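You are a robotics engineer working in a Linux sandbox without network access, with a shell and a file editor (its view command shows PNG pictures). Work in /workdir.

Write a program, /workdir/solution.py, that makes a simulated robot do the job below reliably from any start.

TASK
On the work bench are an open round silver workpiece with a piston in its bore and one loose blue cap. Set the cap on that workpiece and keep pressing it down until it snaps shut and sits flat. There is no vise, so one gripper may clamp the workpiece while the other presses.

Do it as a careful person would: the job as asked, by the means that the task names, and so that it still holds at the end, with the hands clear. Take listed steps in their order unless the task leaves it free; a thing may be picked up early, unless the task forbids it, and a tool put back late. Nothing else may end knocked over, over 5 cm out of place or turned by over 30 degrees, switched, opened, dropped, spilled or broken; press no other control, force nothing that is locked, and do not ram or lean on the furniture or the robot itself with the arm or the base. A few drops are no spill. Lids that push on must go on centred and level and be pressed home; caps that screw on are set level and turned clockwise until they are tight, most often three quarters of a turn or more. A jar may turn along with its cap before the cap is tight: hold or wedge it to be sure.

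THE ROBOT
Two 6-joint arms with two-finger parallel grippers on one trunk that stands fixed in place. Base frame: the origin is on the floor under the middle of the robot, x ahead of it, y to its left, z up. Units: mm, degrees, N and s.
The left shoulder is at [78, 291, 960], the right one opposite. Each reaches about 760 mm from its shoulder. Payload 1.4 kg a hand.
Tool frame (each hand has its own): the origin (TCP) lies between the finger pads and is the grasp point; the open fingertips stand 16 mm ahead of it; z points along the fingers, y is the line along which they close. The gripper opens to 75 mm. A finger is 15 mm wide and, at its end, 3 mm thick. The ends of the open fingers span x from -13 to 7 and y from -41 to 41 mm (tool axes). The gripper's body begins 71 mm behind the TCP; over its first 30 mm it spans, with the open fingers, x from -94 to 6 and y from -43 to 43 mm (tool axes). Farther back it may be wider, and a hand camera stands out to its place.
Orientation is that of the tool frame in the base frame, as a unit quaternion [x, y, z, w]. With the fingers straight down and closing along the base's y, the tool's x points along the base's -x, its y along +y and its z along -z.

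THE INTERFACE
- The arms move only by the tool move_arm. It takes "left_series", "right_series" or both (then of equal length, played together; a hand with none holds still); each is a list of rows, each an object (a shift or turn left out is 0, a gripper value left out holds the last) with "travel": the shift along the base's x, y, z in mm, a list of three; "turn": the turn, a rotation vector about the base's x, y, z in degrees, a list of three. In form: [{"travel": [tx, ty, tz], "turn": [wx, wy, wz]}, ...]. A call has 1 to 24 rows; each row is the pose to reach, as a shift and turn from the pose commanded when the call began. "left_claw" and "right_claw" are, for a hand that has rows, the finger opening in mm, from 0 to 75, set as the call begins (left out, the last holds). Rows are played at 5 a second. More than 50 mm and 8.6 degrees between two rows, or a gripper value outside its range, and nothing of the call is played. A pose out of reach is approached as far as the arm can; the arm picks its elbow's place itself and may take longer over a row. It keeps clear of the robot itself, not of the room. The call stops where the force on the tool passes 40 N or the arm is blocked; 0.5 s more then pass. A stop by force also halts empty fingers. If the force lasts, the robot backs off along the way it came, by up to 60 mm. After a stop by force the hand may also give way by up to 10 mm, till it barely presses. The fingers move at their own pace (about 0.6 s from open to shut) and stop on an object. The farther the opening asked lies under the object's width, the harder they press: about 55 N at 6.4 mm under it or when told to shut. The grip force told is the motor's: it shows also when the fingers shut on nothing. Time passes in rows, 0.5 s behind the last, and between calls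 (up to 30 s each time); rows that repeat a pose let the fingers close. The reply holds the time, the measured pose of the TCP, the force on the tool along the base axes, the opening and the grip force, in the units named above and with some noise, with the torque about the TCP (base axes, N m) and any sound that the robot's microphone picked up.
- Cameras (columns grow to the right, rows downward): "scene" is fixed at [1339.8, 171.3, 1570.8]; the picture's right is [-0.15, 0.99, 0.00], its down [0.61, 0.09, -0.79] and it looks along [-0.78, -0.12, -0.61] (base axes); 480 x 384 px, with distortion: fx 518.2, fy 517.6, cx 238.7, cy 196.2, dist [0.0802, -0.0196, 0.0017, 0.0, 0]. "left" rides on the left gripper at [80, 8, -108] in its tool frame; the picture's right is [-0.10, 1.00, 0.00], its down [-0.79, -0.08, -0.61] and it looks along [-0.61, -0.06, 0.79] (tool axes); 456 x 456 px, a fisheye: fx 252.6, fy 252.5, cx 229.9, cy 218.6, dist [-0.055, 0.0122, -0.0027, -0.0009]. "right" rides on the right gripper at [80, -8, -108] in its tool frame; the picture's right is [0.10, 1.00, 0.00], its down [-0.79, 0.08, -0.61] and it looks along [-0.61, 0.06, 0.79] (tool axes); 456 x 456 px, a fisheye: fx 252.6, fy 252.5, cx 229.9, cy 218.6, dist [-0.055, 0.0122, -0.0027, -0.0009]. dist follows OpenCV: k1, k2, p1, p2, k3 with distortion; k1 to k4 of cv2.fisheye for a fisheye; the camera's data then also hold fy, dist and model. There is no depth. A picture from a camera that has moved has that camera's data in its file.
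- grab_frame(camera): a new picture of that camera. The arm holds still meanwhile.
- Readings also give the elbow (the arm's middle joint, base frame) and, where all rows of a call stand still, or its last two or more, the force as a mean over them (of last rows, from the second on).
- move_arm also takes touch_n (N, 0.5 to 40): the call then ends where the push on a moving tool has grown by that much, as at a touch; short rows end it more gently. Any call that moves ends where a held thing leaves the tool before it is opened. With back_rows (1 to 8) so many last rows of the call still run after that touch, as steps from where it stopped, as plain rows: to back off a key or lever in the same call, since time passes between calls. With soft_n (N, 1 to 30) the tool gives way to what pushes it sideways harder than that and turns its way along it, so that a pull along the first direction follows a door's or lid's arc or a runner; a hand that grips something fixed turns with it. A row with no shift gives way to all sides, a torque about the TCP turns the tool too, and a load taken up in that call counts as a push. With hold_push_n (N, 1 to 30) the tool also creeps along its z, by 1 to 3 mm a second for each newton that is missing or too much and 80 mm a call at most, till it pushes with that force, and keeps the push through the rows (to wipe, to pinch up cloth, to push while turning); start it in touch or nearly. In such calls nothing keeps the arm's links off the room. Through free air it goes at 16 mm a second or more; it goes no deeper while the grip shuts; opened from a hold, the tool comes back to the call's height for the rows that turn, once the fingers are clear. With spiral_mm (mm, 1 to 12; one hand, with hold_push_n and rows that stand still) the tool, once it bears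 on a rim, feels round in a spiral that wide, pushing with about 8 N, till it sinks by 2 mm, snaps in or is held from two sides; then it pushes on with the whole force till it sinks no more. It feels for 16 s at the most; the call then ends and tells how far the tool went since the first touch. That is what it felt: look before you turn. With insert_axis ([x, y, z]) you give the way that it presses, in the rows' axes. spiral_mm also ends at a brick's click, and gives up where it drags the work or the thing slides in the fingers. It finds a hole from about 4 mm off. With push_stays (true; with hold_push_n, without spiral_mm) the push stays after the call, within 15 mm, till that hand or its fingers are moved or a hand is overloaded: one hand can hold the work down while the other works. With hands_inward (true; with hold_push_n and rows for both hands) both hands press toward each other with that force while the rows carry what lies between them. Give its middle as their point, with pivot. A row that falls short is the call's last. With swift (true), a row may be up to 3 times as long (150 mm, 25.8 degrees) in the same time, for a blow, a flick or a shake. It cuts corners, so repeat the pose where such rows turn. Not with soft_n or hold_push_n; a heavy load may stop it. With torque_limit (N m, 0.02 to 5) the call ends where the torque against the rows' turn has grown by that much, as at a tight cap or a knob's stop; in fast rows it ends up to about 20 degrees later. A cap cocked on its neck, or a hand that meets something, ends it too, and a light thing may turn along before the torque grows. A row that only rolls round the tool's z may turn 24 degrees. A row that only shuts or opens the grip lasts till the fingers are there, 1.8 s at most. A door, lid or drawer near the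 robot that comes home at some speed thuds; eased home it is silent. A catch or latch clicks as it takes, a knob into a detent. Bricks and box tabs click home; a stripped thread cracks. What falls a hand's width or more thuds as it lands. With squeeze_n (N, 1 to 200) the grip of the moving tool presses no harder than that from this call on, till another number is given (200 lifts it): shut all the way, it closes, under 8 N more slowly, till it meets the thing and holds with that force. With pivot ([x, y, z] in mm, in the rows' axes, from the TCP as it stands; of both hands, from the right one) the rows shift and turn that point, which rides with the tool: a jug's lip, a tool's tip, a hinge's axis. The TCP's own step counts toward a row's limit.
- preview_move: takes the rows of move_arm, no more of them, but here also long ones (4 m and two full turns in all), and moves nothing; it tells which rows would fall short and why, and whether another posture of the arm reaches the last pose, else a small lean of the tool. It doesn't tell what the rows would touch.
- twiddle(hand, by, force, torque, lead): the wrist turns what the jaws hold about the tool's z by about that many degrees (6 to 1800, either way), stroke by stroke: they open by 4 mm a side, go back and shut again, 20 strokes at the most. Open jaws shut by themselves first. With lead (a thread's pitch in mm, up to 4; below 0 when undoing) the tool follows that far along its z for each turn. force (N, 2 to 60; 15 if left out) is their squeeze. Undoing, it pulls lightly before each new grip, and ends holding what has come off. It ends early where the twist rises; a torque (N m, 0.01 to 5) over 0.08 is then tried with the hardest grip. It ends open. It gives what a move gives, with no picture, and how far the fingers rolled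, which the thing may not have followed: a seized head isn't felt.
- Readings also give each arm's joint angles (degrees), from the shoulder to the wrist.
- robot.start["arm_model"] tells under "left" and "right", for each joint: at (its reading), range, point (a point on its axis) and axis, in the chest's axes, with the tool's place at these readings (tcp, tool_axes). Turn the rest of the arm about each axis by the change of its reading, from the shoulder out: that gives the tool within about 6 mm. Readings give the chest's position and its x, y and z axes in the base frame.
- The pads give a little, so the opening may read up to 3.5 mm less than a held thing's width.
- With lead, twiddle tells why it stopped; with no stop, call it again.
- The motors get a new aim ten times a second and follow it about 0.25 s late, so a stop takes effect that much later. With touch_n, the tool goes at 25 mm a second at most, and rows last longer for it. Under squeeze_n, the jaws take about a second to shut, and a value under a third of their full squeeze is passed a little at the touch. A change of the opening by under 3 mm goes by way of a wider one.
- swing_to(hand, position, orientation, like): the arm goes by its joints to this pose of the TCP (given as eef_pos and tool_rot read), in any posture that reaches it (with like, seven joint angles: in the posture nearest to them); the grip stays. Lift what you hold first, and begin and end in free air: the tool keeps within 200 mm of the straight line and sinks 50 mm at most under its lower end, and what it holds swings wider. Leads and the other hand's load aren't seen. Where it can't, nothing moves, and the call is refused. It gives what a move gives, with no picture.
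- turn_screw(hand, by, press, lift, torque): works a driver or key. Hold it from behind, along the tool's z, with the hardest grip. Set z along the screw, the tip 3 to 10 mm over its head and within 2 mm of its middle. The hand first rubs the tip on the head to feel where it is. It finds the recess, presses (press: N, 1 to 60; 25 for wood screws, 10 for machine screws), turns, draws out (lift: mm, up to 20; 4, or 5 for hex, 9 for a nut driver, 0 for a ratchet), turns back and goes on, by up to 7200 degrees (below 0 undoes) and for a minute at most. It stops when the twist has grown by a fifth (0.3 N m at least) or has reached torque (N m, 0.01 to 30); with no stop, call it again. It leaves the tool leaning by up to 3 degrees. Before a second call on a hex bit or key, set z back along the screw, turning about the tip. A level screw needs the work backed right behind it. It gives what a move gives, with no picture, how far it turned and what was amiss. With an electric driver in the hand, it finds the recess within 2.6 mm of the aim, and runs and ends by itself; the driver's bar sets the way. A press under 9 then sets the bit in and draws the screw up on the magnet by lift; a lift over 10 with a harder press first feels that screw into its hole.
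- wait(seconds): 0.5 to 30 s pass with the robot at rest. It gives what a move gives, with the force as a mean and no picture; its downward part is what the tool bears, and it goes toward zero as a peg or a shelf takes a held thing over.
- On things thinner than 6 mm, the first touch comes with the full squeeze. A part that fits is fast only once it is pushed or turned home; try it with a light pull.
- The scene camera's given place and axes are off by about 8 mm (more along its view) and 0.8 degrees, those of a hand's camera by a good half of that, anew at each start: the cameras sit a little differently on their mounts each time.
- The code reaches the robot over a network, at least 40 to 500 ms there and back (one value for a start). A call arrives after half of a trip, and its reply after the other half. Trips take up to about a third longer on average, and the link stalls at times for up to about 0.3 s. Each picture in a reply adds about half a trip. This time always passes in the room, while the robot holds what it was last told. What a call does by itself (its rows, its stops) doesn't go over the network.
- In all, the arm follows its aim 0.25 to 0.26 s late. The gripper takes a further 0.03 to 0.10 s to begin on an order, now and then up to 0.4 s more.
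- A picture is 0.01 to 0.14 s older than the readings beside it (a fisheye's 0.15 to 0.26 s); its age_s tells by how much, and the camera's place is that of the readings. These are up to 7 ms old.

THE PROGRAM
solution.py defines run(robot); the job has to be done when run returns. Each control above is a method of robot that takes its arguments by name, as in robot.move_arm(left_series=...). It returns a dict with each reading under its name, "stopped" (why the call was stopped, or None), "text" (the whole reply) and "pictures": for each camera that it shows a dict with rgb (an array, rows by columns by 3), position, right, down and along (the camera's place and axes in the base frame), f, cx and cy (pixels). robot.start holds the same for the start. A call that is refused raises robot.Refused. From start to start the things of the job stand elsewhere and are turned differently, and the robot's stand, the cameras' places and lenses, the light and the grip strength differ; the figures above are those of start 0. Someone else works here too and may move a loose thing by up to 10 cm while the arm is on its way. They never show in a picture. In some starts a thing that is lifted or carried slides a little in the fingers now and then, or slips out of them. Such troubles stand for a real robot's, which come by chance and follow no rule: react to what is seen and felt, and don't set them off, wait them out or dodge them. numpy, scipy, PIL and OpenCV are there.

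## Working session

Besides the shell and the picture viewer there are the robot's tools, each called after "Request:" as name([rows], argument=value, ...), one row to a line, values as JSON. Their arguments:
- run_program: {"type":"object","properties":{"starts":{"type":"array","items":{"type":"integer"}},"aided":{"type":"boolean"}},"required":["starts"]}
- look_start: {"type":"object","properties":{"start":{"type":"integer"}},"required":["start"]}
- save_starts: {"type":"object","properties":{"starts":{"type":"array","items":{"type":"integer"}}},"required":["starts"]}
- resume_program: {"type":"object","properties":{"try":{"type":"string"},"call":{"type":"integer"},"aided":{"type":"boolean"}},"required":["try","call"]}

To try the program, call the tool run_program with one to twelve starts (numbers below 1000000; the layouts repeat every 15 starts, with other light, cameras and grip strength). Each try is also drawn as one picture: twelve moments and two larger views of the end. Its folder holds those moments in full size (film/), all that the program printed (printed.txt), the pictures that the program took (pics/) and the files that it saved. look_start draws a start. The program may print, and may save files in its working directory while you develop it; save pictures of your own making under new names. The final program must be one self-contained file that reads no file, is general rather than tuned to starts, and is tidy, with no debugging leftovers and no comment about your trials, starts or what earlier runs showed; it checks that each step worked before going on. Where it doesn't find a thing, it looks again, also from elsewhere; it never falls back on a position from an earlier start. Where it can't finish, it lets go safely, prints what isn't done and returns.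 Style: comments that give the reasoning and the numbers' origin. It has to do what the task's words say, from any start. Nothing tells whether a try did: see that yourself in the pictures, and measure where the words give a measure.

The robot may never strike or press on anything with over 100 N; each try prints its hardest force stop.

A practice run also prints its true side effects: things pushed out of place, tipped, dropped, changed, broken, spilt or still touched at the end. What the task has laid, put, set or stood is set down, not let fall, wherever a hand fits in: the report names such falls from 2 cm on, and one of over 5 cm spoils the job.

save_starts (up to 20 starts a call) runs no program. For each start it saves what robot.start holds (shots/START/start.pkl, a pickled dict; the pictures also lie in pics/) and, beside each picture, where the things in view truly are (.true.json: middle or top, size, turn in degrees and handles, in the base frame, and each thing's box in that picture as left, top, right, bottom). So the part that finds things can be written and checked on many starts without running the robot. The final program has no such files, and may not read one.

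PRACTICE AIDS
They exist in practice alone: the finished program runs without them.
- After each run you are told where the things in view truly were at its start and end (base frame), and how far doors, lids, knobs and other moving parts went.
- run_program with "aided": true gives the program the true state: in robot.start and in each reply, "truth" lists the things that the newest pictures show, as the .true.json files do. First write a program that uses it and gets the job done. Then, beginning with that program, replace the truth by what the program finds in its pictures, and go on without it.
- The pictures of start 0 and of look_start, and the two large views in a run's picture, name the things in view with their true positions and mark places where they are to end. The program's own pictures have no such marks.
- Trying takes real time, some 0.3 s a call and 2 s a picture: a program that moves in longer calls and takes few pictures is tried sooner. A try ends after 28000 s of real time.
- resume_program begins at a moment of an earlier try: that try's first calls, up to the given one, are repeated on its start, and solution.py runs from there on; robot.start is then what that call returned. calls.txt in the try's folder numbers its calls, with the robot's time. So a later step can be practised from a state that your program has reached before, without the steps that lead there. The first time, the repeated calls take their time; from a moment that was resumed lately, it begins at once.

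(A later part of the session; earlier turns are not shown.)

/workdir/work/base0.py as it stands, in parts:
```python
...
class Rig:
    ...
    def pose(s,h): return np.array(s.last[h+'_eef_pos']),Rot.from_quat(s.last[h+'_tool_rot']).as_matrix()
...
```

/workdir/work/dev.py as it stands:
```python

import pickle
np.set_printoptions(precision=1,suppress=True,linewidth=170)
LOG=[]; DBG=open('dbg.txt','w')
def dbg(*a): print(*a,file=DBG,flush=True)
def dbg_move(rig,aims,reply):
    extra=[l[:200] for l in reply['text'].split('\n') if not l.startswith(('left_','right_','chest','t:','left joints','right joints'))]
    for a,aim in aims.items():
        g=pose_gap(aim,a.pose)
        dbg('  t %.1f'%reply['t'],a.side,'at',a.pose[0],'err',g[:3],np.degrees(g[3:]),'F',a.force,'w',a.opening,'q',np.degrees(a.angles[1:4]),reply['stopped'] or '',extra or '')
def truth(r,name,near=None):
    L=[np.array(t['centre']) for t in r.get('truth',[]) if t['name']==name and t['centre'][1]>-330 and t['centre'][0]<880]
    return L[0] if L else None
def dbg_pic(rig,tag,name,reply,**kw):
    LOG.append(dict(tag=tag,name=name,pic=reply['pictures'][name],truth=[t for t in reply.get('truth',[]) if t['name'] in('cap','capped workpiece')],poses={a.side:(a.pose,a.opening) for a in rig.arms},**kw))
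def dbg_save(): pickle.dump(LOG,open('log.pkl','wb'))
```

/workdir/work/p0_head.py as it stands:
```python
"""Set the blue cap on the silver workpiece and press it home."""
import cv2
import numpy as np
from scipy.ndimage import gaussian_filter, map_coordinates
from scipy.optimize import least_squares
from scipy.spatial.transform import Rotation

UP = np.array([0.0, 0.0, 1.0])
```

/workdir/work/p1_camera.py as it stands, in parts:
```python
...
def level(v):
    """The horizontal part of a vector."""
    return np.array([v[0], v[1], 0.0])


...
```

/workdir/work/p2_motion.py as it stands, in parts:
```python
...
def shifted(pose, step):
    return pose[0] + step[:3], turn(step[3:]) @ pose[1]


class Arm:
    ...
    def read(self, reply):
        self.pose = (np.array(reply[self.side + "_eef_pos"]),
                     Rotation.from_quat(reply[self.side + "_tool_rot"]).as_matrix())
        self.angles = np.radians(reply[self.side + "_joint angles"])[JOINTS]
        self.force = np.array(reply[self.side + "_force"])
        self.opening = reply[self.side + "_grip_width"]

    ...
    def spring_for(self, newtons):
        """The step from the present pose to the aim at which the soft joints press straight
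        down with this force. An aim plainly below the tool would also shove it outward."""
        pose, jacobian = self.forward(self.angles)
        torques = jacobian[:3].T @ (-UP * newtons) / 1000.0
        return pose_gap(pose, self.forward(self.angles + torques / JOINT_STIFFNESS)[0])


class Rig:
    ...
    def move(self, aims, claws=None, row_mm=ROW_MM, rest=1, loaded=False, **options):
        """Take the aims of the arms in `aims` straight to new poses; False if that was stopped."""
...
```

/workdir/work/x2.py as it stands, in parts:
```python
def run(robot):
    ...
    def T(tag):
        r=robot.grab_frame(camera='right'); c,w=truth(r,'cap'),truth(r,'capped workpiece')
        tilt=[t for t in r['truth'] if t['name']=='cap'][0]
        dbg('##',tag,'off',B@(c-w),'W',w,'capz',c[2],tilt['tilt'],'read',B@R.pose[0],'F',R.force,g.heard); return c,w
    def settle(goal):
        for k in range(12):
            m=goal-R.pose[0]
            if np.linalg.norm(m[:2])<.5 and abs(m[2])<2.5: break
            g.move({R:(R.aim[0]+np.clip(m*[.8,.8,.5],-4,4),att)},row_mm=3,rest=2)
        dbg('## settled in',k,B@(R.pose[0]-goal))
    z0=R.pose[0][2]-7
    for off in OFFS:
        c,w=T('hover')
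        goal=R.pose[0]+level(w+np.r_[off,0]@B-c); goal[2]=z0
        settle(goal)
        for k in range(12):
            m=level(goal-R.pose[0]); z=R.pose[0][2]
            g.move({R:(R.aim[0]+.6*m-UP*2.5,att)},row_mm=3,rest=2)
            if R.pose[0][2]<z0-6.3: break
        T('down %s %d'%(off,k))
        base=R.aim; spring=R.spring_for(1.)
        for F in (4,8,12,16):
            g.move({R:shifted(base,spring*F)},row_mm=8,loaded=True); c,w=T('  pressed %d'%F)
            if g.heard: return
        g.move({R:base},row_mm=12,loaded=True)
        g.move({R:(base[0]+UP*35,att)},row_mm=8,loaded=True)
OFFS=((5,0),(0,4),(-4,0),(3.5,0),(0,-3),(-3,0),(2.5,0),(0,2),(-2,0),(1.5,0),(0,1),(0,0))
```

```bash
cd /workdir && d=$(ls -d runs/016*) && grep -E "##|stop" $d/dbg.txt | cut -c1-200; cat $d/printed.txt | tail
```

```text
## hover off [ 0.  0. 33.] W [573.  50. 797.] capz 830.0 0 read [ 505.5 -281.4  842. ] F [1.  0.6 2.4] []
## settled in 2 [0.5 0.  1.7]
## down (5, 0) 3 off [ 5.   0.2 20. ] W [573.  50. 797.] capz 817.0 0 read [ 509.9 -281.5  828.2] F [-1.9 -2.3  0.9] []
##   pressed 4 off [ 7.2 -0.1 19. ] W [573.  50. 797.] capz 816.0 0 read [ 511.7 -281.   827.1] F [6.2 5.1 6. ] []
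##   pressed 8 off [ 7.8  0.7 19. ] W [573.  50. 797.] capz 816.0 0 read [ 511.6 -281.3  825.2] F [1.7 1.1 9.9] []
##   pressed 12 off [ 7.8  0.7 19. ] W [574.  50. 797.] capz 816.0 0 read [ 511.5 -280.9  823.3] F [-3.3 -3.3 14.1] []
  t 65.2 right at [586.4  59.7 803.2] err [ 66.7  44.8 108.3] [ 11.7 -16.9   0.4] F [1.7 0.6 0.7] w 37.4 q [77.  26.1 40.2] stopped in row 6 (right hand): the arm was blocked (hand on something outsid
##   pressed 16 off [ 7.8  0.7 20. ] W [575.  51. 797.] capz 817.0 1 read [ 517.7 -281.8  803.2] F [1.7 0.6 0.7] []
  t 67.4 right at [577.4  54.4 803.9] err [ -2.9  -2.  -12.2] [-0.9  1.2  0.3] F [ 7.4  4.8 -1.5] w 37.4 q [70.7 38.3 34.7]  ['stops so far: 1']
  t 69.6 right at [571.1  49.7 829.9] err [ -9.2  -6.7 -21.2] [-2.   2.9  0.4] F [-1.6 -0.8 -2.6] w 37.4 q [70.  33.  42.7]  ['stops so far: 1']
## hover off [ 8.6  0.2 19. ] W [559.  41. 824.] capz 843.0 2 read [ 499.4 -281.4  829.9] F [-1.6 -0.8 -2.6] []
  t 72.0 right at [567.3  47.4 832.7] err [ -9.   -7.7 -21. ] [-2.2  3.2  0.4] F [ 6.9  4.  -1.9] w 37.4 q [68.  36.4 41.6]  ['stops so far: 1']
  t 73.8 right at [563.8  47.6 833.7] err [ 0.5 -0.3 -0.1] [-0.  -0.1 -0.3] F [ 6.7  4.5 -1.7] w 37.4 q [60.6 52.2 29.3]  ['stops so far: 1']
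  t 75.3 right at [561.9  47.7 834.2] err [ 0.2 -0.5 -0.3] [-0.1 -0.  -0.1] F [ 6.3  4.5 -1.4] w 37.4 q [60.1 52.9 29.1]  ['stops so far: 1']
## settled in 3 [-0.1 -0.3 -0.8]
  t 76.9 right at [561.3  47.6 832.5] err [-0.4 -0.8  0.5] [-0.  -0.1 -0.2] F [ 7.5  2.8 -0.8] w 37.4 q [60.  53.6 28.5]  ['stops so far: 1']
  t 78.4 right at [561.8  47.9 832.3] err [-0.2 -0.7  2.8] [ 0.1 -0.2 -0.1] F [ 7.   4.6 -1.8] w 37.4 q [60.  53.8 28.1]  ['stops so far: 1']
  t 80.0 right at [562.6  49.  832.5] err [0.6 0.3 5.5] [ 0.2 -0.6 -0.1] F [ 4.4  3.1 -2. ] w 37.4 q [60.  53.8 27.8]  ['stops so far: 1']
  t 81.6 right at [561.8  48.5 829.6] err [0.2 0.4 5.1] [ 0.2 -0.6 -0.1] F [ 4.8  2.5 -0.7] w 37.4 q [60.  54.5 27.2]  ['stops so far: 1']
  t 83.1 right at [562.3  48.7 828.6] err [0.7 0.9 6.6] [ 0.3 -0.6 -0.1] F [ 4.9  2.5 -0.5] w 37.4 q [60.  54.8 26.7]  ['stops so far: 1']
## down (0, 4) 4 off [ 7.2 -0.1 19. ] W [550.  40. 822.] capz 841.0 3 read [ 491.6 -277.3  828.6] F [ 4.9  2.5 -0.5] []
  t 86.1 right at [550.4  40.8 813.3] err [ 4.3  3.7 20.4] [ 1.4 -2.2  0. ] F [ 0.2 -0.4  0.3] w 37.4 q [60.3 56.2 28.5]  ['stops so far: 1']
##   pressed 4 off [ 8.9 -1.2 19. ] W [538.  32. 808.] capz 827.0 1 read [ 477.3 -277.1  813.3] F [ 0.2 -0.4  0.3] []
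  t 88.9 right at [545.5  37.7 802.3] err [14.9 11.3 38.6] [ 3.3 -4.9 -0.2] F [ 0.2 -0.7  3.9] w 37.4 q [61.6 55.5 30. ]  ['stops so far: 1']
##   pressed 8 off [ 9.4 -0.4 18. ] W [534.  29. 799.] capz 817.0 3 read [ 471.5 -276.9  802.3] F [ 0.2 -0.7  3.9] []
  t 91.7 right at [545.2  37.7 801. ] err [30.  22.  66.4] [ 5.8 -8.5 -0.3] F [-3.3 -3.7  9.3] w 37.4 q [62.7 53.3 32.1]  ['stops so far: 1']
##   pressed 12 off [ 9.4 -0.4 18. ] W [534.  29. 799.] capz 817.0 3 read [ 471.3 -276.7  801. ] F [-3.3 -3.7  9.3] []
  t 94.5 right at [544.8  37.8 799.4] err [45.1 32.8 93.9] [  8.3 -12.   -0.2] F [-5.2 -5.6 15. ] w 37.4 q [64.  50.6 34.4]  ['stops so far: 1']
##   pressed 16 off [10.3 -1.  18. ] W [534.  29. 799.] capz 817.0 4 read [ 471.  -276.4  799.4] F [-5.2 -5.6 15. ] []
  t 98.7 right at [560.6  48.  821.4] err [-1.   0.2 -0.6] [ 0.1 -0.2 -0.5] F [ 7.6  5.4 -1.7] w 37.4 q [60.5 55.2 26.4]  ['stops so far: 1']
  t 100.9 right at [561.   47.8 852.1] err [-0.6  0.  -4.9] [-0.   0.1 -0.4] F [-0.2 -0.7 -4.4] w 37.4 q [59.1 50.7 32.4]  ['stops so far: 1']
## hover off [ 8.  -0.7 19. ] W [548.  39. 845.] capz 864.0 2 read [ 490.  -277.3  852.1] F [-0.2 -0.7 -4.4] []
  t 103.5 right at [557.7  45.2 853.7] err [0.1 1.4 0.7] [ 0.1 -0.2 -0.5] F [ 7.3  4.1 -0.4] w 37.4 q [57.3 53.9 30.8]  ['stops so far: 1']
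  t 105.5 right at [552.7  41.7 848.8] err [-0.9  0.8 -0.2] [ 0.1 -0.  -0.5] F [ 5.8  3.7 -1.2] w 37.4 q [55.8 57.7 28.6]  ['stops so far: 1']
  t 107.2 right at [551.6  41.4 845.8] err [-0.4  0.7  0.8] [ 0.1 -0.2 -0.4] F [ 5.7  3.3 -0.5] w 37.4 q [55.4 59.3 27.3]  ['stops so far: 1']
  t 109.0 right at [551.3  41.8 844. ] err [0. 1. 3.] [ 0.2 -0.3 -0.4] F [ 5.2  4.3 -1.3] w 37.4 q [55.4 59.7 26.7]  ['stops so far: 1']
  t 110.8 right at [550.4  41.  839.6] err [-0.4  0.4  2.6] [ 0.2 -0.2 -0.3] F [ 5.6  3.2 -0.9] w 37.4 q [55.4 60.8 25.7]  ['stops so far: 1']
  t 112.3 right at [550.6  41.3 838.6] err [-0.5  0.2  3.9] [ 0.2 -0.4 -0.3] F [ 3.3  1.9 -2. ] w 37.4 q [55.4 61.1 25.2]  ['stops so far: 1']
  t 113.8 right at [550.8  41.5 838.5] err [-0.3  0.2  5.6] [ 0.3 -0.5 -0.3] F [-0.4 -0.7  0.2] w 37.4 q [55.4 61.1 25.1]  ['stops so far: 1']
  t 115.4 right at [551.4  42.1 838.9] err [0.3 0.8 7.7] [ 0.3 -0.6 -0.5] F [ 4.   1.8 -1. ] w 37.4 q [55.4 61.1 25. ]  ['stops so far: 1']
  t 117.0 right at [550.9  41.6 835.9] err [0.4 0.7 6.7] [ 0.4 -0.6 -0.4] F [ 4.2  3.1 -0.7] w 37.4 q [55.4 61.9 24.2]  ['stops so far: 1']
## settled in 9 [ 0.2 -0.1  0.9]
  t 118.6 right at [550.6  42.  835.1] err [0.2 1.2 8.4] [ 0.5 -0.7 -0.4] F [2.8 1.5 0. ] w 37.4 q [55.4 62.1 23.9]  ['stops so far: 1']
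  t 120.2 right at [551.7  42.4 835. ] err [ 1.3  1.9 10.8] [ 0.7 -0.9 -0.4] F [ 3.4  2.4 -0.3] w 37.4 q [55.4 62.3 23.3]  ['stops so far: 1']
  t 121.7 right at [550.9  41.6 831.4] err [1.1 1.6 9.7] [ 0.7 -0.9 -0.4] F [ 3.   2.7 -0.8] w 37.4 q [55.4 63.1 22.6]  ['stops so far: 1']
  t 123.3 right at [550.2  41.6 830. ] err [ 0.5  1.6 10.8] [ 0.7 -0.9 -0.4] F [2.6 0.7 0.5] w 37.4 q [55.4 63.4 22.3]  ['stops so far: 1']
  t 124.8 right at [551.3  41.8 829.6] err [ 1.3  1.8 12.9] [ 0.8 -1.1 -0.3] F [-3.6 -2.6  0.3] w 37.4 q [55.4 63.6 21.8]  ['stops so far: 1']
  t 126.4 right at [551.3  42.5 828.8] err [ 1.7  2.7 14.6] [ 0.9 -1.2 -0.3] F [2.1 0.3 0.4] w 37.4 q [55.4 63.9 21.2]  ['stops so far: 1']
  t 128.0 right at [550.5  42.  826.6] err [ 1.2  2.8 14.9] [ 0.9 -1.2 -0.3] F [ 1.2  1.  -0.1] w 37.4 q [55.4 64.4 20.9]  ['stops so far: 1']
## down (-4, 0) 6 off [ 7.2 -0.1 20. ] W [538.  33. 820.] capz 840.0 4 read [ 478.1 -276.1  826.6] F [ 1.2  1.  -0.1] []
  t 130.8 right at [538.   32.1 802.8] err [ 4.6  3.9 19.6] [ 1.5 -2.2 -0.4] F [-5.4 -3.8  1.4] w 37.4 q [56.6 65.8 22.5]  ['stops so far: 1']
##   pressed 4 off [ 8.  -0.7 19. ] W [525.  24. 798.] capz 817.0 1 read [ 462.2 -277.3  802.8] F [-5.4 -3.8  1.4] []
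  t 133.6 right at [537.   32.5 801.8] err [19.4 15.3 47.2] [ 4.1 -5.8 -0.4] F [3.4 2.1 5.5] w 37.4 q [57.5 64.  24.4]  ['stops so far: 1']
##   pressed 8 off [ 9.4 -0.4 19. ] W [525.  24. 798.] capz 817.0 1 read [ 461.6 -276.4  801.8] F [3.4 2.1 5.5] []
  t 136.6 right at [537.1  32.3 800.1] err [35.4 26.1 74. ] [ 6.7 -9.6 -0.3] F [-2.2 -1.7 11.1] w 37.4 q [58.3 62.4 25.9]  ['stops so far: 1']
##   pressed 12 off [ 8.6  0.2 19. ] W [526.  24. 798.] capz 817.0 2 read [ 461.5 -276.6  800.1] F [-2.2 -1.7 11.1] []
  t 139.4 right at [536.7  33.3 798.8] err [ 50.9  38.1 101.3] [  9.2 -13.1  -0.4] F [-1.9 -0.8 16.9] w 37.4 q [59.6 59.8 28.3]  ['stops so far: 1']
##   pressed 16 off [ 9.4 -0.4 18. ] W [526.  25. 799.] capz 817.0 3 read [ 461.8 -275.5  798.8] F [-1.9 -0.8 16.9] []
  t 143.6 right at [544.6  38.2 807. ] err [-4.7 -1.  -4.7] [-0.5  0.7 -0.5] F [-0.2 -0.9 -2.6] w 37.4 q [57.  64.8 21.2]  ['stops so far: 1']
  t 145.8 right at [547.4  39.7 842.8] err [-1.9  0.5 -3.9] [-0.2  0.3 -0.4] F [-0.5  0.  -3.4] w 37.4 q [54.9 60.7 26.9]  ['stops so far: 1']
## hover off [ 8.  -0.7 20. ] W [535.  31. 836.] capz 856.0 2 read [ 474.2 -276.3  842.8] F [-0.5  0.  -3.4] []
  t 148.2 right at [546.3  38.9 844.6] err [0.3 1.3 1.8] [ 0.  -0.1 -0.4] F [ 5.3  4.3 -1.1] w 37.4 q [53.8 62.5 25.6]  ['stops so far: 1']
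  t 149.9 right at [543.7  37.2 840. ] err [0.1 0.6 1.2] [ 0.  -0.1 -0.4] F [ 6.3  4.2 -1.7] w 37.4 q [53.4 64.2 24.5]  ['stops so far: 1']
  t 151.4 right at [543.5  37.6 839. ] err [0.2 0.6 2.7] [ 0.1 -0.2 -0.4] F [ 5.2  3.  -0.7] w 37.4 q [53.4 64.5 24.1]  ['stops so far: 1']
  t 153.0 right at [543.   37.5 837.3] err [-0.1  0.4  3. ] [ 0.1 -0.2 -0.4] F [ 5.1  2.7 -2. ] w 37.4 q [53.4 65.  23.6]  ['stops so far: 1']
## settled in 4 [-0.3  0.   2.3]
  t 154.5 right at [543.5  37.9 836.9] err [0.2 0.7 5.1] [ 0.2 -0.3 -0.4] F [ 5.   4.2 -1.5] w 37.4 q [53.4 65.2 23.2]  ['stops so far: 1']
  t 156.0 right at [543.2  37.9 834.8] err [0.1 0.9 5.5] [ 0.3 -0.5 -0.4] F [ 3.2  1.2 -1. ] w 37.4 q [53.4 65.7 22.5]  ['stops so far: 1']
  t 157.6 right at [544.   38.4 835.3] err [0.8 1.5 8.5] [ 0.4 -0.6 -0.4] F [ 2.5  1.3 -0.2] w 37.4 q [53.4 65.8 22.3]  ['stops so far: 1']
  t 159.2 right at [544.2  38.6 834.5] err [ 1.4  2.1 10.2] [ 0.5 -0.8 -0.4] F [ 3.2  1.  -0.3] w 37.4 q [53.4 66.  21.8]  ['stops so far: 1']
  t 160.8 right at [542.   37.1 829. ] err [-0.2  1.2  7.2] [ 0.3 -0.5 -0.3] F [ 1.4  1.3 -1.1] w 37.4 q [53.4 67.2 21.1]  ['stops so far: 1']
  t 162.4 right at [542.5  37.1 829.2] err [-0.5  0.8  9.9] [ 0.4 -0.6 -0.4] F [-0.6 -0.9 -0.2] w 37.4 q [53.4 67.1 20.9]  ['stops so far: 1']
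  t 164.0 right at [543.1  37.8 829.4] err [-0.4  1.2 12.6] [ 0.5 -0.7 -0.4] F [-2.7 -2.1 -0.5] w 37.4 q [53.4 67.1 20.7]  ['stops so far: 1']
  t 165.5 right at [544.4  39.  830. ] err [ 0.8  2.5 15.7] [ 0.8 -1.1 -0.3] F [-0.7 -1.4  0.5] w 37.4 q [53.4 67.1 20.2]  ['stops so far: 1']
  t 167.1 right at [545.3  39.1 830.1] err [ 2.4  3.4 18.3] [ 1.  -1.3 -0.3] F [1.7 0.8 1.2] w 37.4 q [53.4 67.4 19.7]  ['stops so far: 1']
  t 168.7 right at [543.7  38.1 825.8] err [ 2.   3.2 16.5] [ 0.9 -1.2 -0.3] F [1.2 0.6 0.8] w 37.4 q [53.4 68.3 18.9]  ['stops so far: 1']
## down (3.5, 0) 9 off [ 7.5 -1.5 19. ] W [531.  30. 820.] capz 839.0 4 read [ 470.3 -275.5  825.8] F [1.2 0.6 0.8] []
  t 171.5 right at [531.5  29.2 802.6] err [ 5.7  5.4 21.4] [ 1.6 -2.5 -0.4] F [ 0.2 -1.1 -0.1] w 37.4 q [54.6 69.8 20.1]  ['stops so far: 1']
##   pressed 4 off [ 8.  -0.7 19. ] W [519.  21. 798.] capz 817.0 0 read [ 455.2 -276.   802.6] F [ 0.2 -1.1 -0.1] []
  t 174.4 right at [531.1  29.1 801.4] err [21.2 16.4 48.3] [ 4.3 -6.6 -0.4] F [-4.2 -3.4  5.8] w 37.4 q [55.  69.1 20.9]  ['stops so far: 1']
##   pressed 8 off [ 8.9 -1.2 19. ] W [519.  21. 798.] capz 817.0 1 read [ 454.8 -275.8  801.4] F [-4.2 -3.4  5.8] []
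  t 177.2 right at [530.5  29.4 799.9] err [36.5 27.7 74.8] [  7.  -10.2  -0.5] F [-1.7 -0.8 12. ] w 37.4 q [55.8 67.5 22.5]  ['stops so far: 1']
##   pressed 12 off [ 9.4 -0.4 19. ] W [519.  21. 798.] capz 817.0 1 read [ 454.5 -275.2  799.9] F [-1.7 -0.8 12. ] []
  t 180.0 right at [531.1  30.3 798.5] err [ 53.   39.7 101.5] [  9.5 -13.7  -0.5] F [-4.9 -3.9 18.9] w 37.4 q [57.1 64.9 24.9]  ['stops so far: 1']
##   pressed 16 off [ 8.6  0.2 19. ] W [521.  22. 798.] capz 817.0 2 read [ 455.5 -274.8  798.5] F [-4.9 -3.9 18.9] []
  t 184.2 right at [538.   33.5 806.4] err [-3.7 -1.4 -2.9] [-0.4  0.5 -0.3] F [ 0.7  0.8 -2.6] w 37.4 q [54.9 69.2 18.7]  ['stops so far: 1']
  t 186.4 right at [540.3  35.1 842.3] err [-1.4  0.2 -2. ] [-0.   0.2 -0.4] F [ 0.3  0.2 -2.5] w 37.4 q [52.4 65.7 24.3]  ['stops so far: 1']
## hover off [ 7.2 -0.1 19. ] W [528.  27. 836.] capz 855.0 2 read [ 465.8 -276.1  842.3] F [ 0.3  0.2 -2.5] []
  t 189.0 right at [537.8  32.6 842.8] err [-0.5  1.7  2.1] [ 0.   0.1 -0.5] F [ 4.5  3.7 -1.8] w 37.4 q [51.3 67.6 23.4]  ['stops so far: 1']
  t 190.8 right at [535.7  29.8 839.1] err [-1.1  2.1  2.3] [-0.   0.  -0.6] F [ 4.5  3.5 -1. ] w 37.4 q [50.7 69.5 22. ]  ['stops so far: 1']
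  t 192.4 right at [535.7  29.3 837.9] err [-1.3  2.5  3.2] [ 0.1 -0.  -0.6] F [ 3.8  2.5 -1.6] w 37.4 q [50.6 69.9 21.6]  ['stops so far: 1']
  t 194.0 right at [535.6  28.8 836.4] err [-1.7  2.6  3.1] [ 0.1 -0.1 -0.6] F [ 4.4  3.5 -2. ] w 37.4 q [50.6 70.3 21.1]  ['stops so far: 1']
## settled in 4 [-0.2  0.4  1.4]
  t 195.5 right at [536.3  29.3 836.5] err [-1.2  3.2  5.8] [ 0.2 -0.3 -0.6] F [ 3.4  2.6 -0.8] w 37.4 q [50.6 70.5 20.7]  ['stops so far: 1']
  t 197.0 right at [535.7  28.9 834.6] err [-1.6  3.2  6.4] [ 0.2 -0.3 -0.6] F [ 2.6  3.5 -1. ] w 37.4 q [50.6 70.9 20.2]  ['stops so far: 1']
  t 198.6 right at [537.   29.3 834.6] err [-0.5  3.8  8.9] [ 0.4 -0.6 -0.7] F [ 3.2  2.8 -1.4] w 37.4 q [50.6 71.  19.9]  ['stops so far: 1']
  t 200.2 right at [536.3  28.5 832.6] err [-0.6  3.4  9.4] [ 0.5 -0.6 -0.5] F [1.7 2.7 0.2] w 37.4 q [50.6 71.5 19.3]  ['stops so far: 1']
  t 201.8 right at [537.1  28.9 832.4] err [ 0.4  3.7 11.6] [ 0.6 -0.8 -0.7] F [ 2.9  2.5 -0.3] w 37.4 q [50.6 71.6 19. ]  ['stops so far: 1']
  t 203.3 right at [536.1  28.4 829.8] err [ 0.   3.3 11.5] [ 0.5 -0.6 -0.6] F [ 1.4  1.2 -0.6] w 37.4 q [50.6 72.3 18.3]  ['stops so far: 1']
  t 204.9 right at [535.8  28.3 828.4] err [-0.2  3.1 12.6] [ 0.6 -0.9 -0.6] F [1.2 2.1 0.3] w 37.4 q [50.6 72.7 17.8]  ['stops so far: 1']
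## down (0, -3) 6 off [ 8.  -0.7 20. ] W [522.  21. 822.] capz 842.0 3 read [ 458.2 -279.1  828.4] F [1.2 2.1 0.3] []
  t 207.7 right at [523.7  20.  809.4] err [ 3.5  5.7 20.7] [ 1.4 -2.2 -0.3] F [0.6 0.5 0.3] w 37.4 q [51.4 74.1 19.2]  ['stops so far: 1']
##   pressed 4 off [ 8.6  0.2 19. ] W [510.  13. 805.] capz 824.0 0 read [ 443.5 -279.2  809.4] F [0.6 0.5 0.3] []
  t 210.6 right at [519.4  17.2 801.6] err [15.  13.8 40. ] [ 3.3 -5.  -0.3] F [-3.2 -1.4  4.7] w 37.4 q [52.4 73.3 21. ]  ['stops so far: 1']
##   pressed 8 off [ 9.4 -0.4 19. ] W [506.  10. 798.] capz 817.0 2 read [ 438.4 -279.   801.6] F [-3.2 -1.4  4.7] []
  t 213.4 right at [518.9  17.1 800.5] err [30.3 24.5 66. ] [ 6.  -8.8 -0.3] F [-4.6 -3.1 11.5] w 37.4 q [53.  72.3 22.1]  ['stops so far: 1']
##   pressed 12 off [ 9.4 -0.4 19. ] W [506.  10. 798.] capz 817.0 3 read [ 437.9 -278.9  800.5] F [-4.6 -3.1 11.5] []
  t 216.2 right at [518.6  17.5 799.2] err [45.9 35.8 91.8] [  8.4 -12.2  -0.2] F [-6.6 -4.9 18.6] w 37.4 q [54.  70.2 24.3]  ['stops so far: 1']
##   pressed 16 off [ 9.4 -0.4 18. ] W [507.  11. 799.] capz 817.0 4 read [ 437.9 -278.4  799.2] F [-6.6 -4.9 18.6] []
  t 220.5 right at [530.8  24.4 813.7] err [-5.2 -0.8 -2. ] [-0.3  0.5 -0.3] F [-0.4  0.5 -2.8] w 37.4 q [51.5 73.8 17.4]  ['stops so far: 1']
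  t 222.7 right at [533.5  25.9 847.6] err [-2.5  0.7 -3.1] [ 0.   0.2 -0.2] F [-0.4  0.1 -2.8] w 37.4 q [49.1 70.3 22.8]  ['stops so far: 1']
## hover off [ 7.2 -0.1 20. ] W [520.  19. 841.] capz 861.0 2 read [ 455.  -279.8  847.6] F [-0.4  0.1 -2.8] []
  t 225.2 right at [531.   24.  849.9] err [-1.   2.8  3.1] [ 0.1 -0.1 -0.2] F [ 4.6  3.1 -0.7] w 37.4 q [48.  71.9 22.1]  ['stops so far: 1']
  t 227.2 right at [526.2  20.4 844.4] err [-1.8  2.2  1.6] [ 0.1  0.1 -0.3] F [ 5.   4.  -2.2] w 37.4 q [47.1 74.7 20.4]  ['stops so far: 1']
  t 228.9 right at [526.   20.3 841.7] err [-1.1  2.3  3. ] [ 0.1 -0.1 -0.2] F [ 4.5  4.  -1.3] w 37.4 q [47.1 75.5 19.4]  ['stops so far: 1']
< truncated lines 116-185 >
... 88.5 12.7]  ['stops so far: 1']
##   pressed 8 off [ 9.4 -0.4 19. ] W [478. -10. 798.] capz 817.0 0 read [ 404.3 -277.2  800.7] F [-3.3 -3.3  6.4] []
  t 335.4 right at [490.2  -1.3 799.7] err [34.4 24.1 65.5] [ 5.8 -9.5 -0.1] F [-5.  -3.2 11.2] w 37.4 q [45.2 87.3 14.2]  ['stops so far: 1']
##   pressed 12 off [ 9.4 -0.4 19. ] W [478.  -9. 798.] capz 817.0 1 read [ 403.9 -277.8  799.7] F [-5.  -3.2 11.2] []
  t 338.0 right at [491.7  -1.4 798. ] err [51.9 35.1 88.9] [  7.8 -13.6  -0.2] F [-7.4 -4.8 18. ] w 37.4 q [46.1 85.8 15.5]  ['stops so far: 1']
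##   pressed 16 off [ 9.4 -0.4 19. ] W [480.  -8. 798.] capz 817.0 2 read [ 405.  -278.8  798. ] F [-7.4 -4.8 18. ] []
  t 342.1 right at [499.5   6.8 809.5] err [-4.2 -1.1 -0.1] [-0.4  0.3 -0.1] F [ 1.8  2.4 -2.9] w 37.2 q [44.3 88.4 10. ]  ['stops so far: 1']
  t 344.2 right at [501.7   7.9 844.1] err [-2.  -0.  -0.5] [-0.1 -0.2 -0.3] F [ 0.  -0.2 -3.7] w 37.2 q [41.  85.7 15.3]  ['stops so far: 1']
## hover off [ 7.2 -0.1 20. ] W [488.   1. 838.] capz 858.0 3 read [ 418.6 -276.7  844.1] F [ 0.  -0.2 -3.7] []
  t 346.9 right at [499.6   6.1 844.6] err [-0.1  2.2  4. ] [-0.  -0.4 -0.3] F [ 4.1  3.9 -1.8] w 37.2 q [40.3 87.  14.6]  ['stops so far: 1']
  t 348.9 right at [494.8   2.9 840.6] err [-0.9  1.6  4. ] [-0.1 -0.2 -0.2] F [ 3.9  2.  -1.8] w 37.2 q [39.5 89.2 13.2]  ['stops so far: 1']
  t 350.5 right at [495.    3.  839.7] err [-0.1  1.8  5.9] [ 0.1 -0.3 -0.3] F [ 4.8  3.6 -1.7] w 37.2 q [39.5 89.6 12.7]  ['stops so far: 1']
  t 352.1 right at [494.3   2.5 837.7] err [-0.1  1.5  6.2] [ 0.1 -0.3 -0.3] F [ 3.5  2.9 -2. ] w 37.2 q [39.5 90.  12.2]  ['stops so far: 1']
  t 353.7 right at [494.3   2.7 837.2] err [0.1 1.5 7.1] [ 0.2 -0.5 -0.2] F [ 2.9  2.2 -1.4] w 37.2 q [39.5 90.3 11.9]  ['stops so far: 1']
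## settled in 5 [ 0.2 -0.2  2.2]
  t 355.2 right at [493.8   2.7 835.9] err [-0.2  1.5  8.3] [ 0.3 -0.7 -0.2] F [ 2.2  1.9 -1.6] w 37.2 q [39.5 90.6 11.3]  ['stops so far: 1']
  t 356.8 right at [494.9   3.2 836.4] err [ 0.7  1.9 11.3] [ 0.5 -0.9 -0.2] F [ 2.8  1.  -0.6] w 37.2 q [39.5 90.7 10.9]  ['stops so far: 1']
  t 358.3 right at [494.3   2.8 834.7] err [ 0.7  1.8 12.1] [ 0.5 -1.  -0.2] F [1.7 1.  0.3] w 37.2 q [39.6 91.2 10.4]  ['stops so far: 1']
  t 359.9 right at [495.3   3.8 834.8] err [ 1.8  2.8 14.7] [ 0.7 -1.3 -0.1] F [1.3 0.7 0. ] w 37.2 q [39.6 91.2 10. ]  ['stops so far: 1']
  t 361.4 right at [494.7   3.3 832.9] err [ 2.   2.9 15.3] [ 0.7 -1.3 -0.1] F [0.9 2.1 0.9] w 37.2 q [39.6 91.8  9.3]  ['stops so far: 1']
  t 362.9 right at [493.7   2.3 830.5] err [ 1.3  2.2 15.4] [ 0.7 -1.3 -0.1] F [1.3 0.4 0.6] w 37.2 q [39.6 92.4  8.7]  ['stops so far: 1']
  t 364.5 right at [494.3   2.9 829.8] err [ 1.7  2.5 17.2] [ 0.8 -1.5 -0.2] F [-0.3 -0.1  1. ] w 37.2 q [39.7 92.4  8.4]  ['stops so far: 1']
  t 366.1 right at [494.3   3.1 828.2] err [ 1.9  2.8 18.1] [ 0.8 -1.5 -0.2] F [-0.6 -0.2  0.4] w 37.2 q [39.9 92.6  7.9]  ['stops so far: 1']
## down (-2, 0) 7 off [ 7.2 -0.1 20. ] W [481.  -5. 823.] capz 843.0 5 read [ 409.7 -276.5  828.2] F [-0.6 -0.2  0.4] []
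  t 368.7 right at [480.8  -5.9 806.3] err [ 4.3  4.9 20.4] [ 1.4 -2.2 -0.1] F [-0.5  0.6  1.1] w 37.2 q [41.4 93.5  9.9]  ['stops so far: 1']
##   pressed 4 off [ 9.4 -0.4 19. ] W [467. -14. 802.] capz 821.0 1 read [ 393.5 -276.3  806.3] F [-0.5  0.6  1.1] []
  t 371.5 right at [463.1 -18.6 780. ] err [ 2.5  3.3 18.4] [ 1.2 -1.9 -0.1] F [-2.3 -1.8  0.6] w 37.2 q [43.5 94.3 12.5]  ['stops so far: 1']
##   pressed 8 off [ 9.4 -0.4 18. ] W [450. -26. 777.] capz 795.0 5 read [ 371.7 -276.8  780. ] F [-2.3 -1.8  0.6] []
  t 374.1 right at [448.1 -28.3 755.8] err [ 3.5  4.7 18.4] [ 1.2 -2.3 -0.2] F [-1.4  0.   0.2] w 37.2 q [46.1 94.3 14.6]  ['stops so far: 1']
##   pressed 12 off [12.2  0.1 17. ] W [435. -37. 754.] capz 771.0 10 read [ 353.9 -276.3  755.8] F [-1.4  0.   0.2] []
  t 376.7 right at [431.7 -39.6 730.6] err [ 3.   4.5 17.5] [ 1.3 -2.1 -0.1] F [-1.4 -0.7  0.7] w 37.2 q [49.3 94.  17.1]  ['stops so far: 1']
##   pressed 16 off [13.  -0.4 16. ] W [419. -48. 730.] capz 746.0 15 read [ 334.  -276.4  730.6] F [-1.4 -0.7  0.7] []
  t 380.8 right at [489.3  -1.  809.9] err [-3.1 -1.3 -0.2] [-0.2  0.3 -0.4] F [ 2.5  2.7 -2.4] w 37.2 q [41.7 93.1  7.7]  ['stops so far: 1']
  t 383.0 right at [490.3   0.7 845.6] err [-2.1  0.4  0.5] [ 0.1 -0.2 -0.2] F [-0.1  0.  -4. ] w 37.2 q [38.  90.6 13.4]  ['stops so far: 1']
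## hover off [ 8.  -0.7 19. ] W [477.  -7. 840.] capz 859.0 3 read [ 405.1 -276.2  845.6] F [-0.1  0.  -4. ] []
  t 385.7 right at [489.   -0.7 846.2] err [0.6 1.5 5.1] [ 0.2 -0.3 -0.4] F [ 3.9  2.7 -1.3] w 37.2 q [37.5 91.5 12.8]  ['stops so far: 1']
  t 387.4 right at [485.2  -2.  842. ] err [0.4 1.7 4.9] [ 0.2 -0.2 -0.3] F [ 4.9  3.4 -2.7] w 37.2 q [37.1 93.  11.7]  ['stops so far: 1']
  t 389.2 right at [484.6  -2.7 839.7] err [0.3 1.3 6.1] [ 0.2 -0.4 -0.3] F [ 3.8  2.4 -0.9] w 37.2 q [37.1 93.8 10.8]  ['stops so far: 1']
  t 390.8 right at [484.5  -2.4 839.3] err [0.2 1.4 8. ] [ 0.4 -0.5 -0.3] F [ 2.9  2.2 -1.5] w 37.2 q [37.1 93.9 10.5]  ['stops so far: 1']
  t 392.4 right at [485.5  -2.  839.2] err [ 1.2  1.9 10.1] [ 0.6 -0.8 -0.3] F [2.4 1.3 0.1] w 37.2 q [37.2 94.  10.1]  ['stops so far: 1']
  t 393.9 right at [484.6  -2.6 837.1] err [ 1.1  1.6 10.1] [ 0.6 -0.8 -0.3] F [ 2.8  1.3 -0.7] w 37.2 q [37.1 94.6  9.5]  ['stops so far: 1']
## settled in 6 [-0.  -0.2  2.1]
  t 395.5 right at [484.5  -2.3 836.3] err [ 1.   1.8 11.8] [ 0.6 -0.8 -0.2] F [ 1.7  0.9 -0.5] w 37.2 q [37.2 94.9  9. ]  ['stops so far: 1']
  t 397.0 right at [484.7  -2.  836.1] err [ 1.2  2.2 14.1] [ 0.8 -1.  -0.2] F [1.5 0.8 0.3] w 37.2 q [37.2 95.   8.8]  ['stops so far: 1']
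  t 398.6 right at [485.1  -1.8 835.6] err [ 1.7  2.7 16.1] [ 0.9 -1.2 -0.2] F [0.3 1.  0.4] w 37.2 q [37.2 95.3  8.1]  ['stops so far: 1']
  t 400.1 right at [484.6  -2.5 833.8] err [ 1.5  2.4 16.8] [ 1.  -1.3 -0.2] F [0.3 0.2 0.9] w 37.2 q [37.2 95.8  7.5]  ['stops so far: 1']
  t 401.7 right at [485.3  -2.4 832.4] err [ 2.3  2.5 17.9] [ 1.  -1.3 -0.2] F [-0.3 -0.2  1.3] w 37.2 q [37.4 95.8  7.3]  ['stops so far: 1']
  t 403.3 right at [485.   -2.1 831.1] err [ 2.4  2.8 19.1] [ 1.  -1.5 -0.2] F [ 0.2 -0.2  0.7] w 37.2 q [37.6 96.   6.8]  ['stops so far: 1']
  t 404.9 right at [484.7  -1.9 827.7] err [ 2.4  3.2 18.2] [ 1.  -1.5 -0.2] F [-0.1 -0.1  1.1] w 37.2 q [37.9 96.3  6.2]  ['stops so far: 1']
## down (1.5, 0) 6 off [ 6.6 -0.9 20. ] W [472. -10. 822.] capz 842.0 5 read [ 399.  -275.2  827.7] F [-0.1 -0.1  1.1] []
  t 407.5 right at [471.2 -11.3 805.5] err [ 4.8  4.9 19.5] [ 1.3 -2.3 -0.2] F [-0.4 -1.5  0. ] w 37.2 q [39.4 97.2  8.1]  ['stops so far: 1']
##   pressed 4 off [ 9.4 -0.4 19. ] W [458. -20. 801.] capz 820.0 1 read [ 382.5 -275.4  805.5] F [-0.4 -1.5  0. ] []
  t 410.2 right at [452.3 -23.5 779.8] err [ 1.8  3.8 17.4] [ 1.1 -2.  -0.2] F [-6.2 -4.5  1.7] w 37.2 q [41.4 98.3 10.5]  ['stops so far: 1']
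##   pressed 8 off [10.8 -0.1 19. ] W [440. -33. 776.] capz 795.0 5 read [ 360.  -274.8  779.8] F [-6.2 -4.5  1.7] []
  t 412.9 right at [437.3 -35.3 755.6] err [ 2.7  3.1 16.8] [ 1.  -1.9 -0.2] F [-3.8 -2.2  0.3] w 37.2 q [44.1 98.3 13. ]  ['stops so far: 1']
##   pressed 12 off [13.  -0.4 17. ] W [424. -44. 754.] capz 771.0 10 read [ 341.  -276.   755.6] F [-3.8 -2.2  0.3] []
  t 415.5 right at [421.5 -46.5 732.4] err [ 2.8  3.1 17.2] [ 1.3 -2.1 -0.3] F [0.9 0.2 0.3] w 37.2 q [46.9 98.3 15. ]  ['stops so far: 1']
##   pressed 16 off [13.9 -1.  16. ] W [408. -55. 732.] capz 748.0 15 read [ 321.6 -276.4  732.4] F [0.9 0.2 0.3] []
  t 419.5 right at [478.3  -6.4 810.1] err [-4.  -1.3  0.6] [-0.2  0.1 -0.3] F [ 1.2  0.3 -2.1] w 37.2 q [39.4 97.2  5.8]  ['stops so far: 1']
  t 421.8 right at [480.8  -5.1 845.2] err [-1.5  0.   0.7] [ 0.1 -0.3 -0.4] F [-1.   0.7 -3.1] w 37.2 q [35.8 94.5 11.6]  ['stops so far: 1']
## hover off [ 7.8  0.7 19. ] W [468. -14. 840.] capz 859.0 3 read [ 394.  -275.7  845.2] F [-1.   0.7 -3.1] []
  t 424.4 right at [478.6  -7.  845.1] err [0.3 1.4 4.6] [ 0.1 -0.3 -0.4] F [ 4.9  2.7 -0.8] w 37.2 q [35.2 95.5 11.1]  ['stops so far: 1']
  t 426.1 right at [474.7  -9.3 841. ] err [-0.1  1.   4.5] [ 0.1 -0.3 -0.4] F [ 4.1  2.5 -1.6] w 37.2 q [34.8 97.2  9.9]  ['stops so far: 1']
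  t 427.9 right at [474.2  -9.4 839.3] err [-0.2  0.8  5.8] [ 0.1 -0.3 -0.4] F [ 3.6  3.  -1.4] w 37.2 q [34.8 97.7  9.2]  ['stops so far: 1']
  t 429.4 right at [474.8  -8.8 839. ] err [0.3 1.3 7.6] [ 0.3 -0.6 -0.4] F [ 1.9  1.5 -1.2] w 37.2 q [34.8 97.9  8.7]  ['stops so far: 1']
  t 431.0 right at [474.8  -8.7 838.3] err [0.8 1.8 8.9] [ 0.3 -0.7 -0.3] F [ 2.4  2.3 -0.7] w 37.2 q [34.8 98.2  8.2]  ['stops so far: 1']
  t 432.6 right at [474.5  -9.  837.6] err [0.9 2.  9.9] [ 0.5 -0.8 -0.3] F [ 3.1  1.8 -1.4] w 37.2 q [34.8 98.4  8. ]  ['stops so far: 1']
  t 434.2 right at [474.2  -9.2 836.9] err [ 0.8  2.  10.5] [ 0.5 -0.8 -0.3] F [1.9 1.4 0.7] w 37.2 q [34.8 98.6  7.7]  ['stops so far: 1']
## settled in 7 [0.  0.1 1.9]
  t 435.8 right at [474.5  -9.3 836. ] err [ 1.1  1.9 12.1] [ 0.6 -1.1 -0.4] F [ 2.2  1.8 -1.7] w 37.2 q [34.8 98.9  7.3]  ['stops so far: 1']
  t 437.3 right at [474.6  -8.7 835.9] err [ 1.4  2.5 14.5] [ 0.7 -1.1 -0.3] F [2.1 0.7 0.2] w 37.2 q [34.9 99.1  6.8]  ['stops so far: 1']
  t 439.0 right at [475.   -8.8 835.2] err [ 2.   2.8 16.3] [ 0.8 -1.5 -0.4] F [1.1 0.4 0.9] w 37.2 q [34.9 99.4  6.3]  ['stops so far: 1']
  t 440.6 right at [474.6  -8.7 833.4] err [ 2.1  3.2 17. ] [ 0.9 -1.5 -0.3] F [0.1 0.5 0.9] w 37.2 q [34.9 99.9  5.6]  ['stops so far: 1']
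  t 442.2 right at [474.5  -9.5 832.3] err [ 2.2  2.7 18.4] [ 0.9 -1.5 -0.3] F [0.7 0.4 0.8] w 37.2 q [ 35.  100.1   5.3]  ['stops so far: 1']
  t 443.7 right at [474.1  -9.2 829.7] err [ 1.9  2.9 18.3] [ 1.1 -1.5 -0.3] F [ 0.5 -0.3  1.7] w 37.2 q [ 35.2 100.4   4.7]  ['stops so far: 1']
  t 445.3 right at [473.9  -9.6 827. ] err [ 1.7  2.5 18.1] [ 1.1 -1.5 -0.3] F [0.  0.9 1.1] w 37.2 q [ 35.4 100.7   4.1]  ['stops so far: 1']
## down (0, 1) 6 off [ 7.2 -0.1 19. ] W [461. -18. 822.] capz 841.0 5 read [ 385.7 -275.5  827. ] F [0.  0.9 1.1] []
  t 447.9 right at [459.8 -19.5 803.7] err [ 3.5  3.7 17.7] [ 1.3 -2.1 -0.3] F [1.8 0.6 0.7] w 37.2 q [ 37.1 101.7   6. ]  ['stops so far: 1']
##   pressed 4 off [ 8.6  0.2 19. ] W [447. -28. 800.] capz 819.0 0 read [ 368.5 -275.7  803.7] F [1.8 0.6 0.7] []
  t 450.6 right at [443.9 -29.9 782.3] err [ 3.5  4.5 19.2] [ 1.3 -2.2 -0.2] F [-0.7 -1.7  0.7] w 37.2 q [ 39.  102.2   8.7]  ['stops so far: 1']
##   pressed 8 off [10.8 -0.1 18. ] W [431. -39. 780.] capz 798.0 4 read [ 349.5 -275.3  782.3] F [-0.7 -1.7  0.7] []
  t 453.3 right at [427.3 -41.7 757.8] err [ 2.8  3.8 17.6] [ 1.1 -2.  -0.2] F [-2.1 -1.7  1.2] w 37.2 q [ 41.7 102.3  11.3]  ['stops so far: 1']
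##   pressed 12 off [12.2  0.1 18. ] W [415. -51. 756.] capz 774.0 10 read [ 329.1 -275.7  757.8] F [-2.1 -1.7  1.2] []
  t 455.9 right at [413.  -51.8 735.4] err [ 4.4  4.8 18.1] [ 1.4 -2.4 -0.1] F [-2.2 -0.9  1.2] w 37.2 q [ 44.6 102.1  13.2]  ['stops so far: 1']
##   pressed 16 off [13.6  0.4 16. ] W [400. -61. 735.] capz 751.0 14 read [ 311.6 -275.9  735.4] F [-2.2 -0.9  1.2] []
  t 459.9 right at [467.2 -13.7 810. ] err [-5.  -1.6  1.1] [-0.4  0.3 -0.4] F [-0.2 -0.3 -3.5] w 37.2 q [ 37.  101.3   4.2]  ['stops so far: 1']
  t 462.1 right at [470.8 -11.3 846.2] err [-1.4  0.8  2.3] [ 0.1 -0.3 -0.3] F [ 4.   1.8 -4.4] w 37.2 q [33.4 98.3 10.2]  ['stops so far: 1']
## hover off [ 7.2 -0.1 19. ] W [458. -20. 841.] capz 860.0 3 read [ 382.2 -275.1  846.2] F [ 4.   1.8 -4.4] []
  t 464.7 right at [467.7 -13.8 845.1] err [-0.5  1.5  5.2] [ 0.1 -0.3 -0.4] F [ 5.1  2.4 -2.7] w 37.2 q [32.7 99.7  9.5]  ['stops so far: 1']
  t 466.4 right at [466.  -14.6 842. ] err [0.1 1.9 6.1] [ 0.1 -0.3 -0.3] F [ 3.6  3.6 -2. ] w 37.2 q [ 32.7 100.5   8.6]  ['stops so far: 1']
  t 468.1 right at [464.6 -15.4 838.9] err [-0.4  1.7  6.5] [ 0.2 -0.4 -0.2] F [ 3.2  2.5 -1.2] w 37.2 q [ 32.7 101.4   7.6]  ['stops so far: 1']
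  t 469.7 right at [465.  -15.3 838.6] err [-0.1  1.7  8.1] [ 0.3 -0.6 -0.4] F [ 2.7  1.3 -1.7] w 37.2 q [ 32.7 101.5   7.2]  ['stops so far: 1']
  t 471.3 right at [465.3 -15.5 838.2] err [0.3 1.5 9.5] [ 0.3 -0.7 -0.3] F [ 1.6  2.7 -1.2] w 37.2 q [ 32.7 101.7   7. ]  ['stops so far: 1']
  t 472.9 right at [465.2 -14.7 838.1] err [ 0.6  2.1 11. ] [ 0.4 -0.8 -0.2] F [ 2.1  1.8 -1.1] w 37.2 q [ 32.7 101.8   6.7]  ['stops so far: 1']
  t 474.4 right at [465.  -15.2 836.5] err [ 0.8  2.1 11. ] [ 0.5 -0.9 -0.3] F [ 2.2  1.7 -0.9] w 37.2 q [ 32.7 102.2   6.2]  ['stops so far: 1']
## settled in 7 [ 0.2 -0.   1.5]
  t 476.0 right at [465.5 -15.1 836.5] err [ 1.4  2.3 13.5] [ 0.7 -1.1 -0.3] F [ 0.6  0.8 -0.1] w 37.2 q [ 32.8 102.4   5.7]  ['stops so far: 1']
  t 477.5 right at [464.9 -15.2 834.8] err [ 1.2  2.3 14.3] [ 0.7 -1.1 -0.3] F [ 0.4 -0.1  0.8] w 37.2 q [ 32.8 102.8   5.2]  ['stops so far: 1']
  t 479.1 right at [465.9 -14.4 835.3] err [ 2.3  3.2 17.3] [ 0.9 -1.4 -0.3] F [0.8 0.2 0.5] w 37.2 q [ 32.8 102.9   4.7]  ['stops so far: 1']
  t 480.6 right at [464.8 -15.1 833. ] err [ 1.8  3.  17.5] [ 0.9 -1.4 -0.3] F [ 0.  -0.1  1.5] w 37.2 q [ 32.8 103.4   4.2]  ['stops so far: 1']
  t 482.2 right at [465.1 -15.2 830.4] err [ 2.1  3.  17.4] [ 0.9 -1.4 -0.3] F [-0.1  0.8  1. ] w 37.2 q [ 33.2 103.6   3.7]  ['stops so far: 1']
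  t 483.8 right at [464.6 -15.5 828. ] err [ 1.8  2.8 17.5] [ 0.9 -1.3 -0.3] F [ 0.3 -0.2  1.4] w 37.2 q [ 33.4 103.9   3.2]  ['stops so far: 1']
## down (0, 0) 5 off [ 7.2 -0.1 20. ] W [452. -24. 823.] capz 843.0 5 read [ 374.7 -275.1  828. ] F [ 0.3 -0.2  1.4] []
  t 486.4 right at [449.8 -25.9 806.4] err [ 2.8  3.4 18. ] [ 1.1 -1.8 -0.3] F [-1.9 -1.4  0.4] w 37.2 q [ 34.8 104.9   5.4]  ['stops so far: 1']
##   pressed 4 off [ 8.  -0.7 19. ] W [437. -34. 803.] capz 822.0 0 read [ 356.6 -275.3  806.4] F [-1.9 -1.4  0.4] []
  t 489.0 right at [436.1 -35.5 785.9] err [ 4.8  4.9 19.6] [ 1.4 -2.4 -0.2] F [ 1.7  1.3 -0.3] w 37.2 q [ 36.7 105.5   7.3]  ['stops so far: 1']
##   pressed 8 off [10.8 -0.1 18. ] W [423. -44. 783.] capz 801.0 4 read [ 339.9 -275.5  785.9] F [ 1.7  1.3 -0.3] []
  t 491.7 right at [417.3 -48.5 761.2] err [ 1.8  3.  17. ] [ 1.1 -1.8 -0.2] F [-2.4 -2.4  1. ] w 37.2 q [ 39.2 106.    9.9]  ['stops so far: 1']
##   pressed 12 off [11.6 -0.7 17. ] W [404. -57. 760.] capz 777.0 10 read [ 317.  -275.6  761.2] F [-2.4 -2.4  1. ] []
  t 494.3 right at [401.6 -58.8 738.8] err [ 1.9  3.7 16.7] [ 1.1 -1.9 -0.1] F [-0.3 -0.3  1.1] w 37.2 q [ 42.1 105.9  12.1]  ['stops so far: 1']
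##   pressed 16 off [13.  -0.4 16. ] W [389. -68. 739.] capz 755.0 15 read [ 298.3 -275.3  738.8] F [-0.3 -0.3  1.1] []
  t 498.1 right at [458.3 -20.8 811.4] err [-4.5 -2.5  0.9] [-0.4  0.5 -0.3] F [ 2.3  2.5 -3.8] w 37.2 q [ 34.9 104.5   3.4]  ['stops so far: 1']
  t 500.4 right at [460.7 -18.5 847.6] err [-2.1 -0.2  2.1] [ 0.  -0.2 -0.3] F [-1.3  0.2 -3.6] w 37.2 q [ 31.  101.8   9.2]  ['stops so far: 1']
```

```bash
cd /workdir && python3 - <<'E'
s=open('work/x2.py').read()
i=s.index("        base=R.aim; spring")
s=s[:i]+'''        base=R.aim; spring=R.spring_for(1.)
        tr=[]
        def note(): tr.append(B@(R.pose[0]-goal))
        note()
        g.move({R:shifted(base,spring*PRE)},row_mm=5,loaded=True); note()
        for k in range(7):
            g.move({R:(R.aim[0]+h*1.5-UP*2,R.aim[1])},row_mm=2,loaded=True); note()
            if tr[-1][0]>8.5: break
        tr=np.array(tr); dbg('##   r',tr[:,0],'l',tr[:,1],'z',tr[:,2])
        T('  swept')
        if g.heard: return
        g.move({R:(base[0]+level(R.pose[0]-goal),base[1])},row_mm=6,loaded=True)
        g.move({R:(R.aim[0]+UP*40,att)},row_mm=8,loaded=True)
PRE=2.
OFFS=((-4,3),(-4,-2.5),(-4,2),(-4,-1.5),(-4,1),(-4,0),(-4,-1))
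'''
s=s.replace("'read',B@R.pose[0],'F',R.force,g.heard","g.heard").replace("        dbg('## settled in',k,B@(R.pose[0]-goal))\n","")
open('work/x2.py','w').write(s)
E
cat work/p0_head.py work/p1_camera.py work/p2_motion.py work/dev.py work/x2.py > solution.py
```

```text
(no output)
```

Request:
resume_program(try="007_start3", call=33, aided=true)

```text
start 3: the program ran to its end; ended at 321 s after 182 calls; force stops 0; side effects: capped silver/cap is still touched; picture: runs/017_start3/film.png
truly, at the start (base frame, mm): capped workpiece middle [573.0, 50.0, 797.0], turned -90.0 degrees; fitted piston middle [573.0, 50.0, 800.0], turned -170.0 degrees; cap middle [610.0, -80.0, 791.0], turned -90.0 degrees
truly, at the end (base frame, mm): capped workpiece middle [595.0, 63.0, 797.0], turned -91.0 degrees; cap middle [595.0, 63.0, 813.0], turned -79.0 degrees; sponge middle [793.0, 20.0, 801.0]; steel parts dish middle [828.0, 150.0, 806.0], turned -90.0 degrees; hex key middle [810.0, -160.0, 787.0], turned -70.0 degrees; cross screwdriver middle [903.0, -90.0, 800.0], turned -86.0 degrees
```

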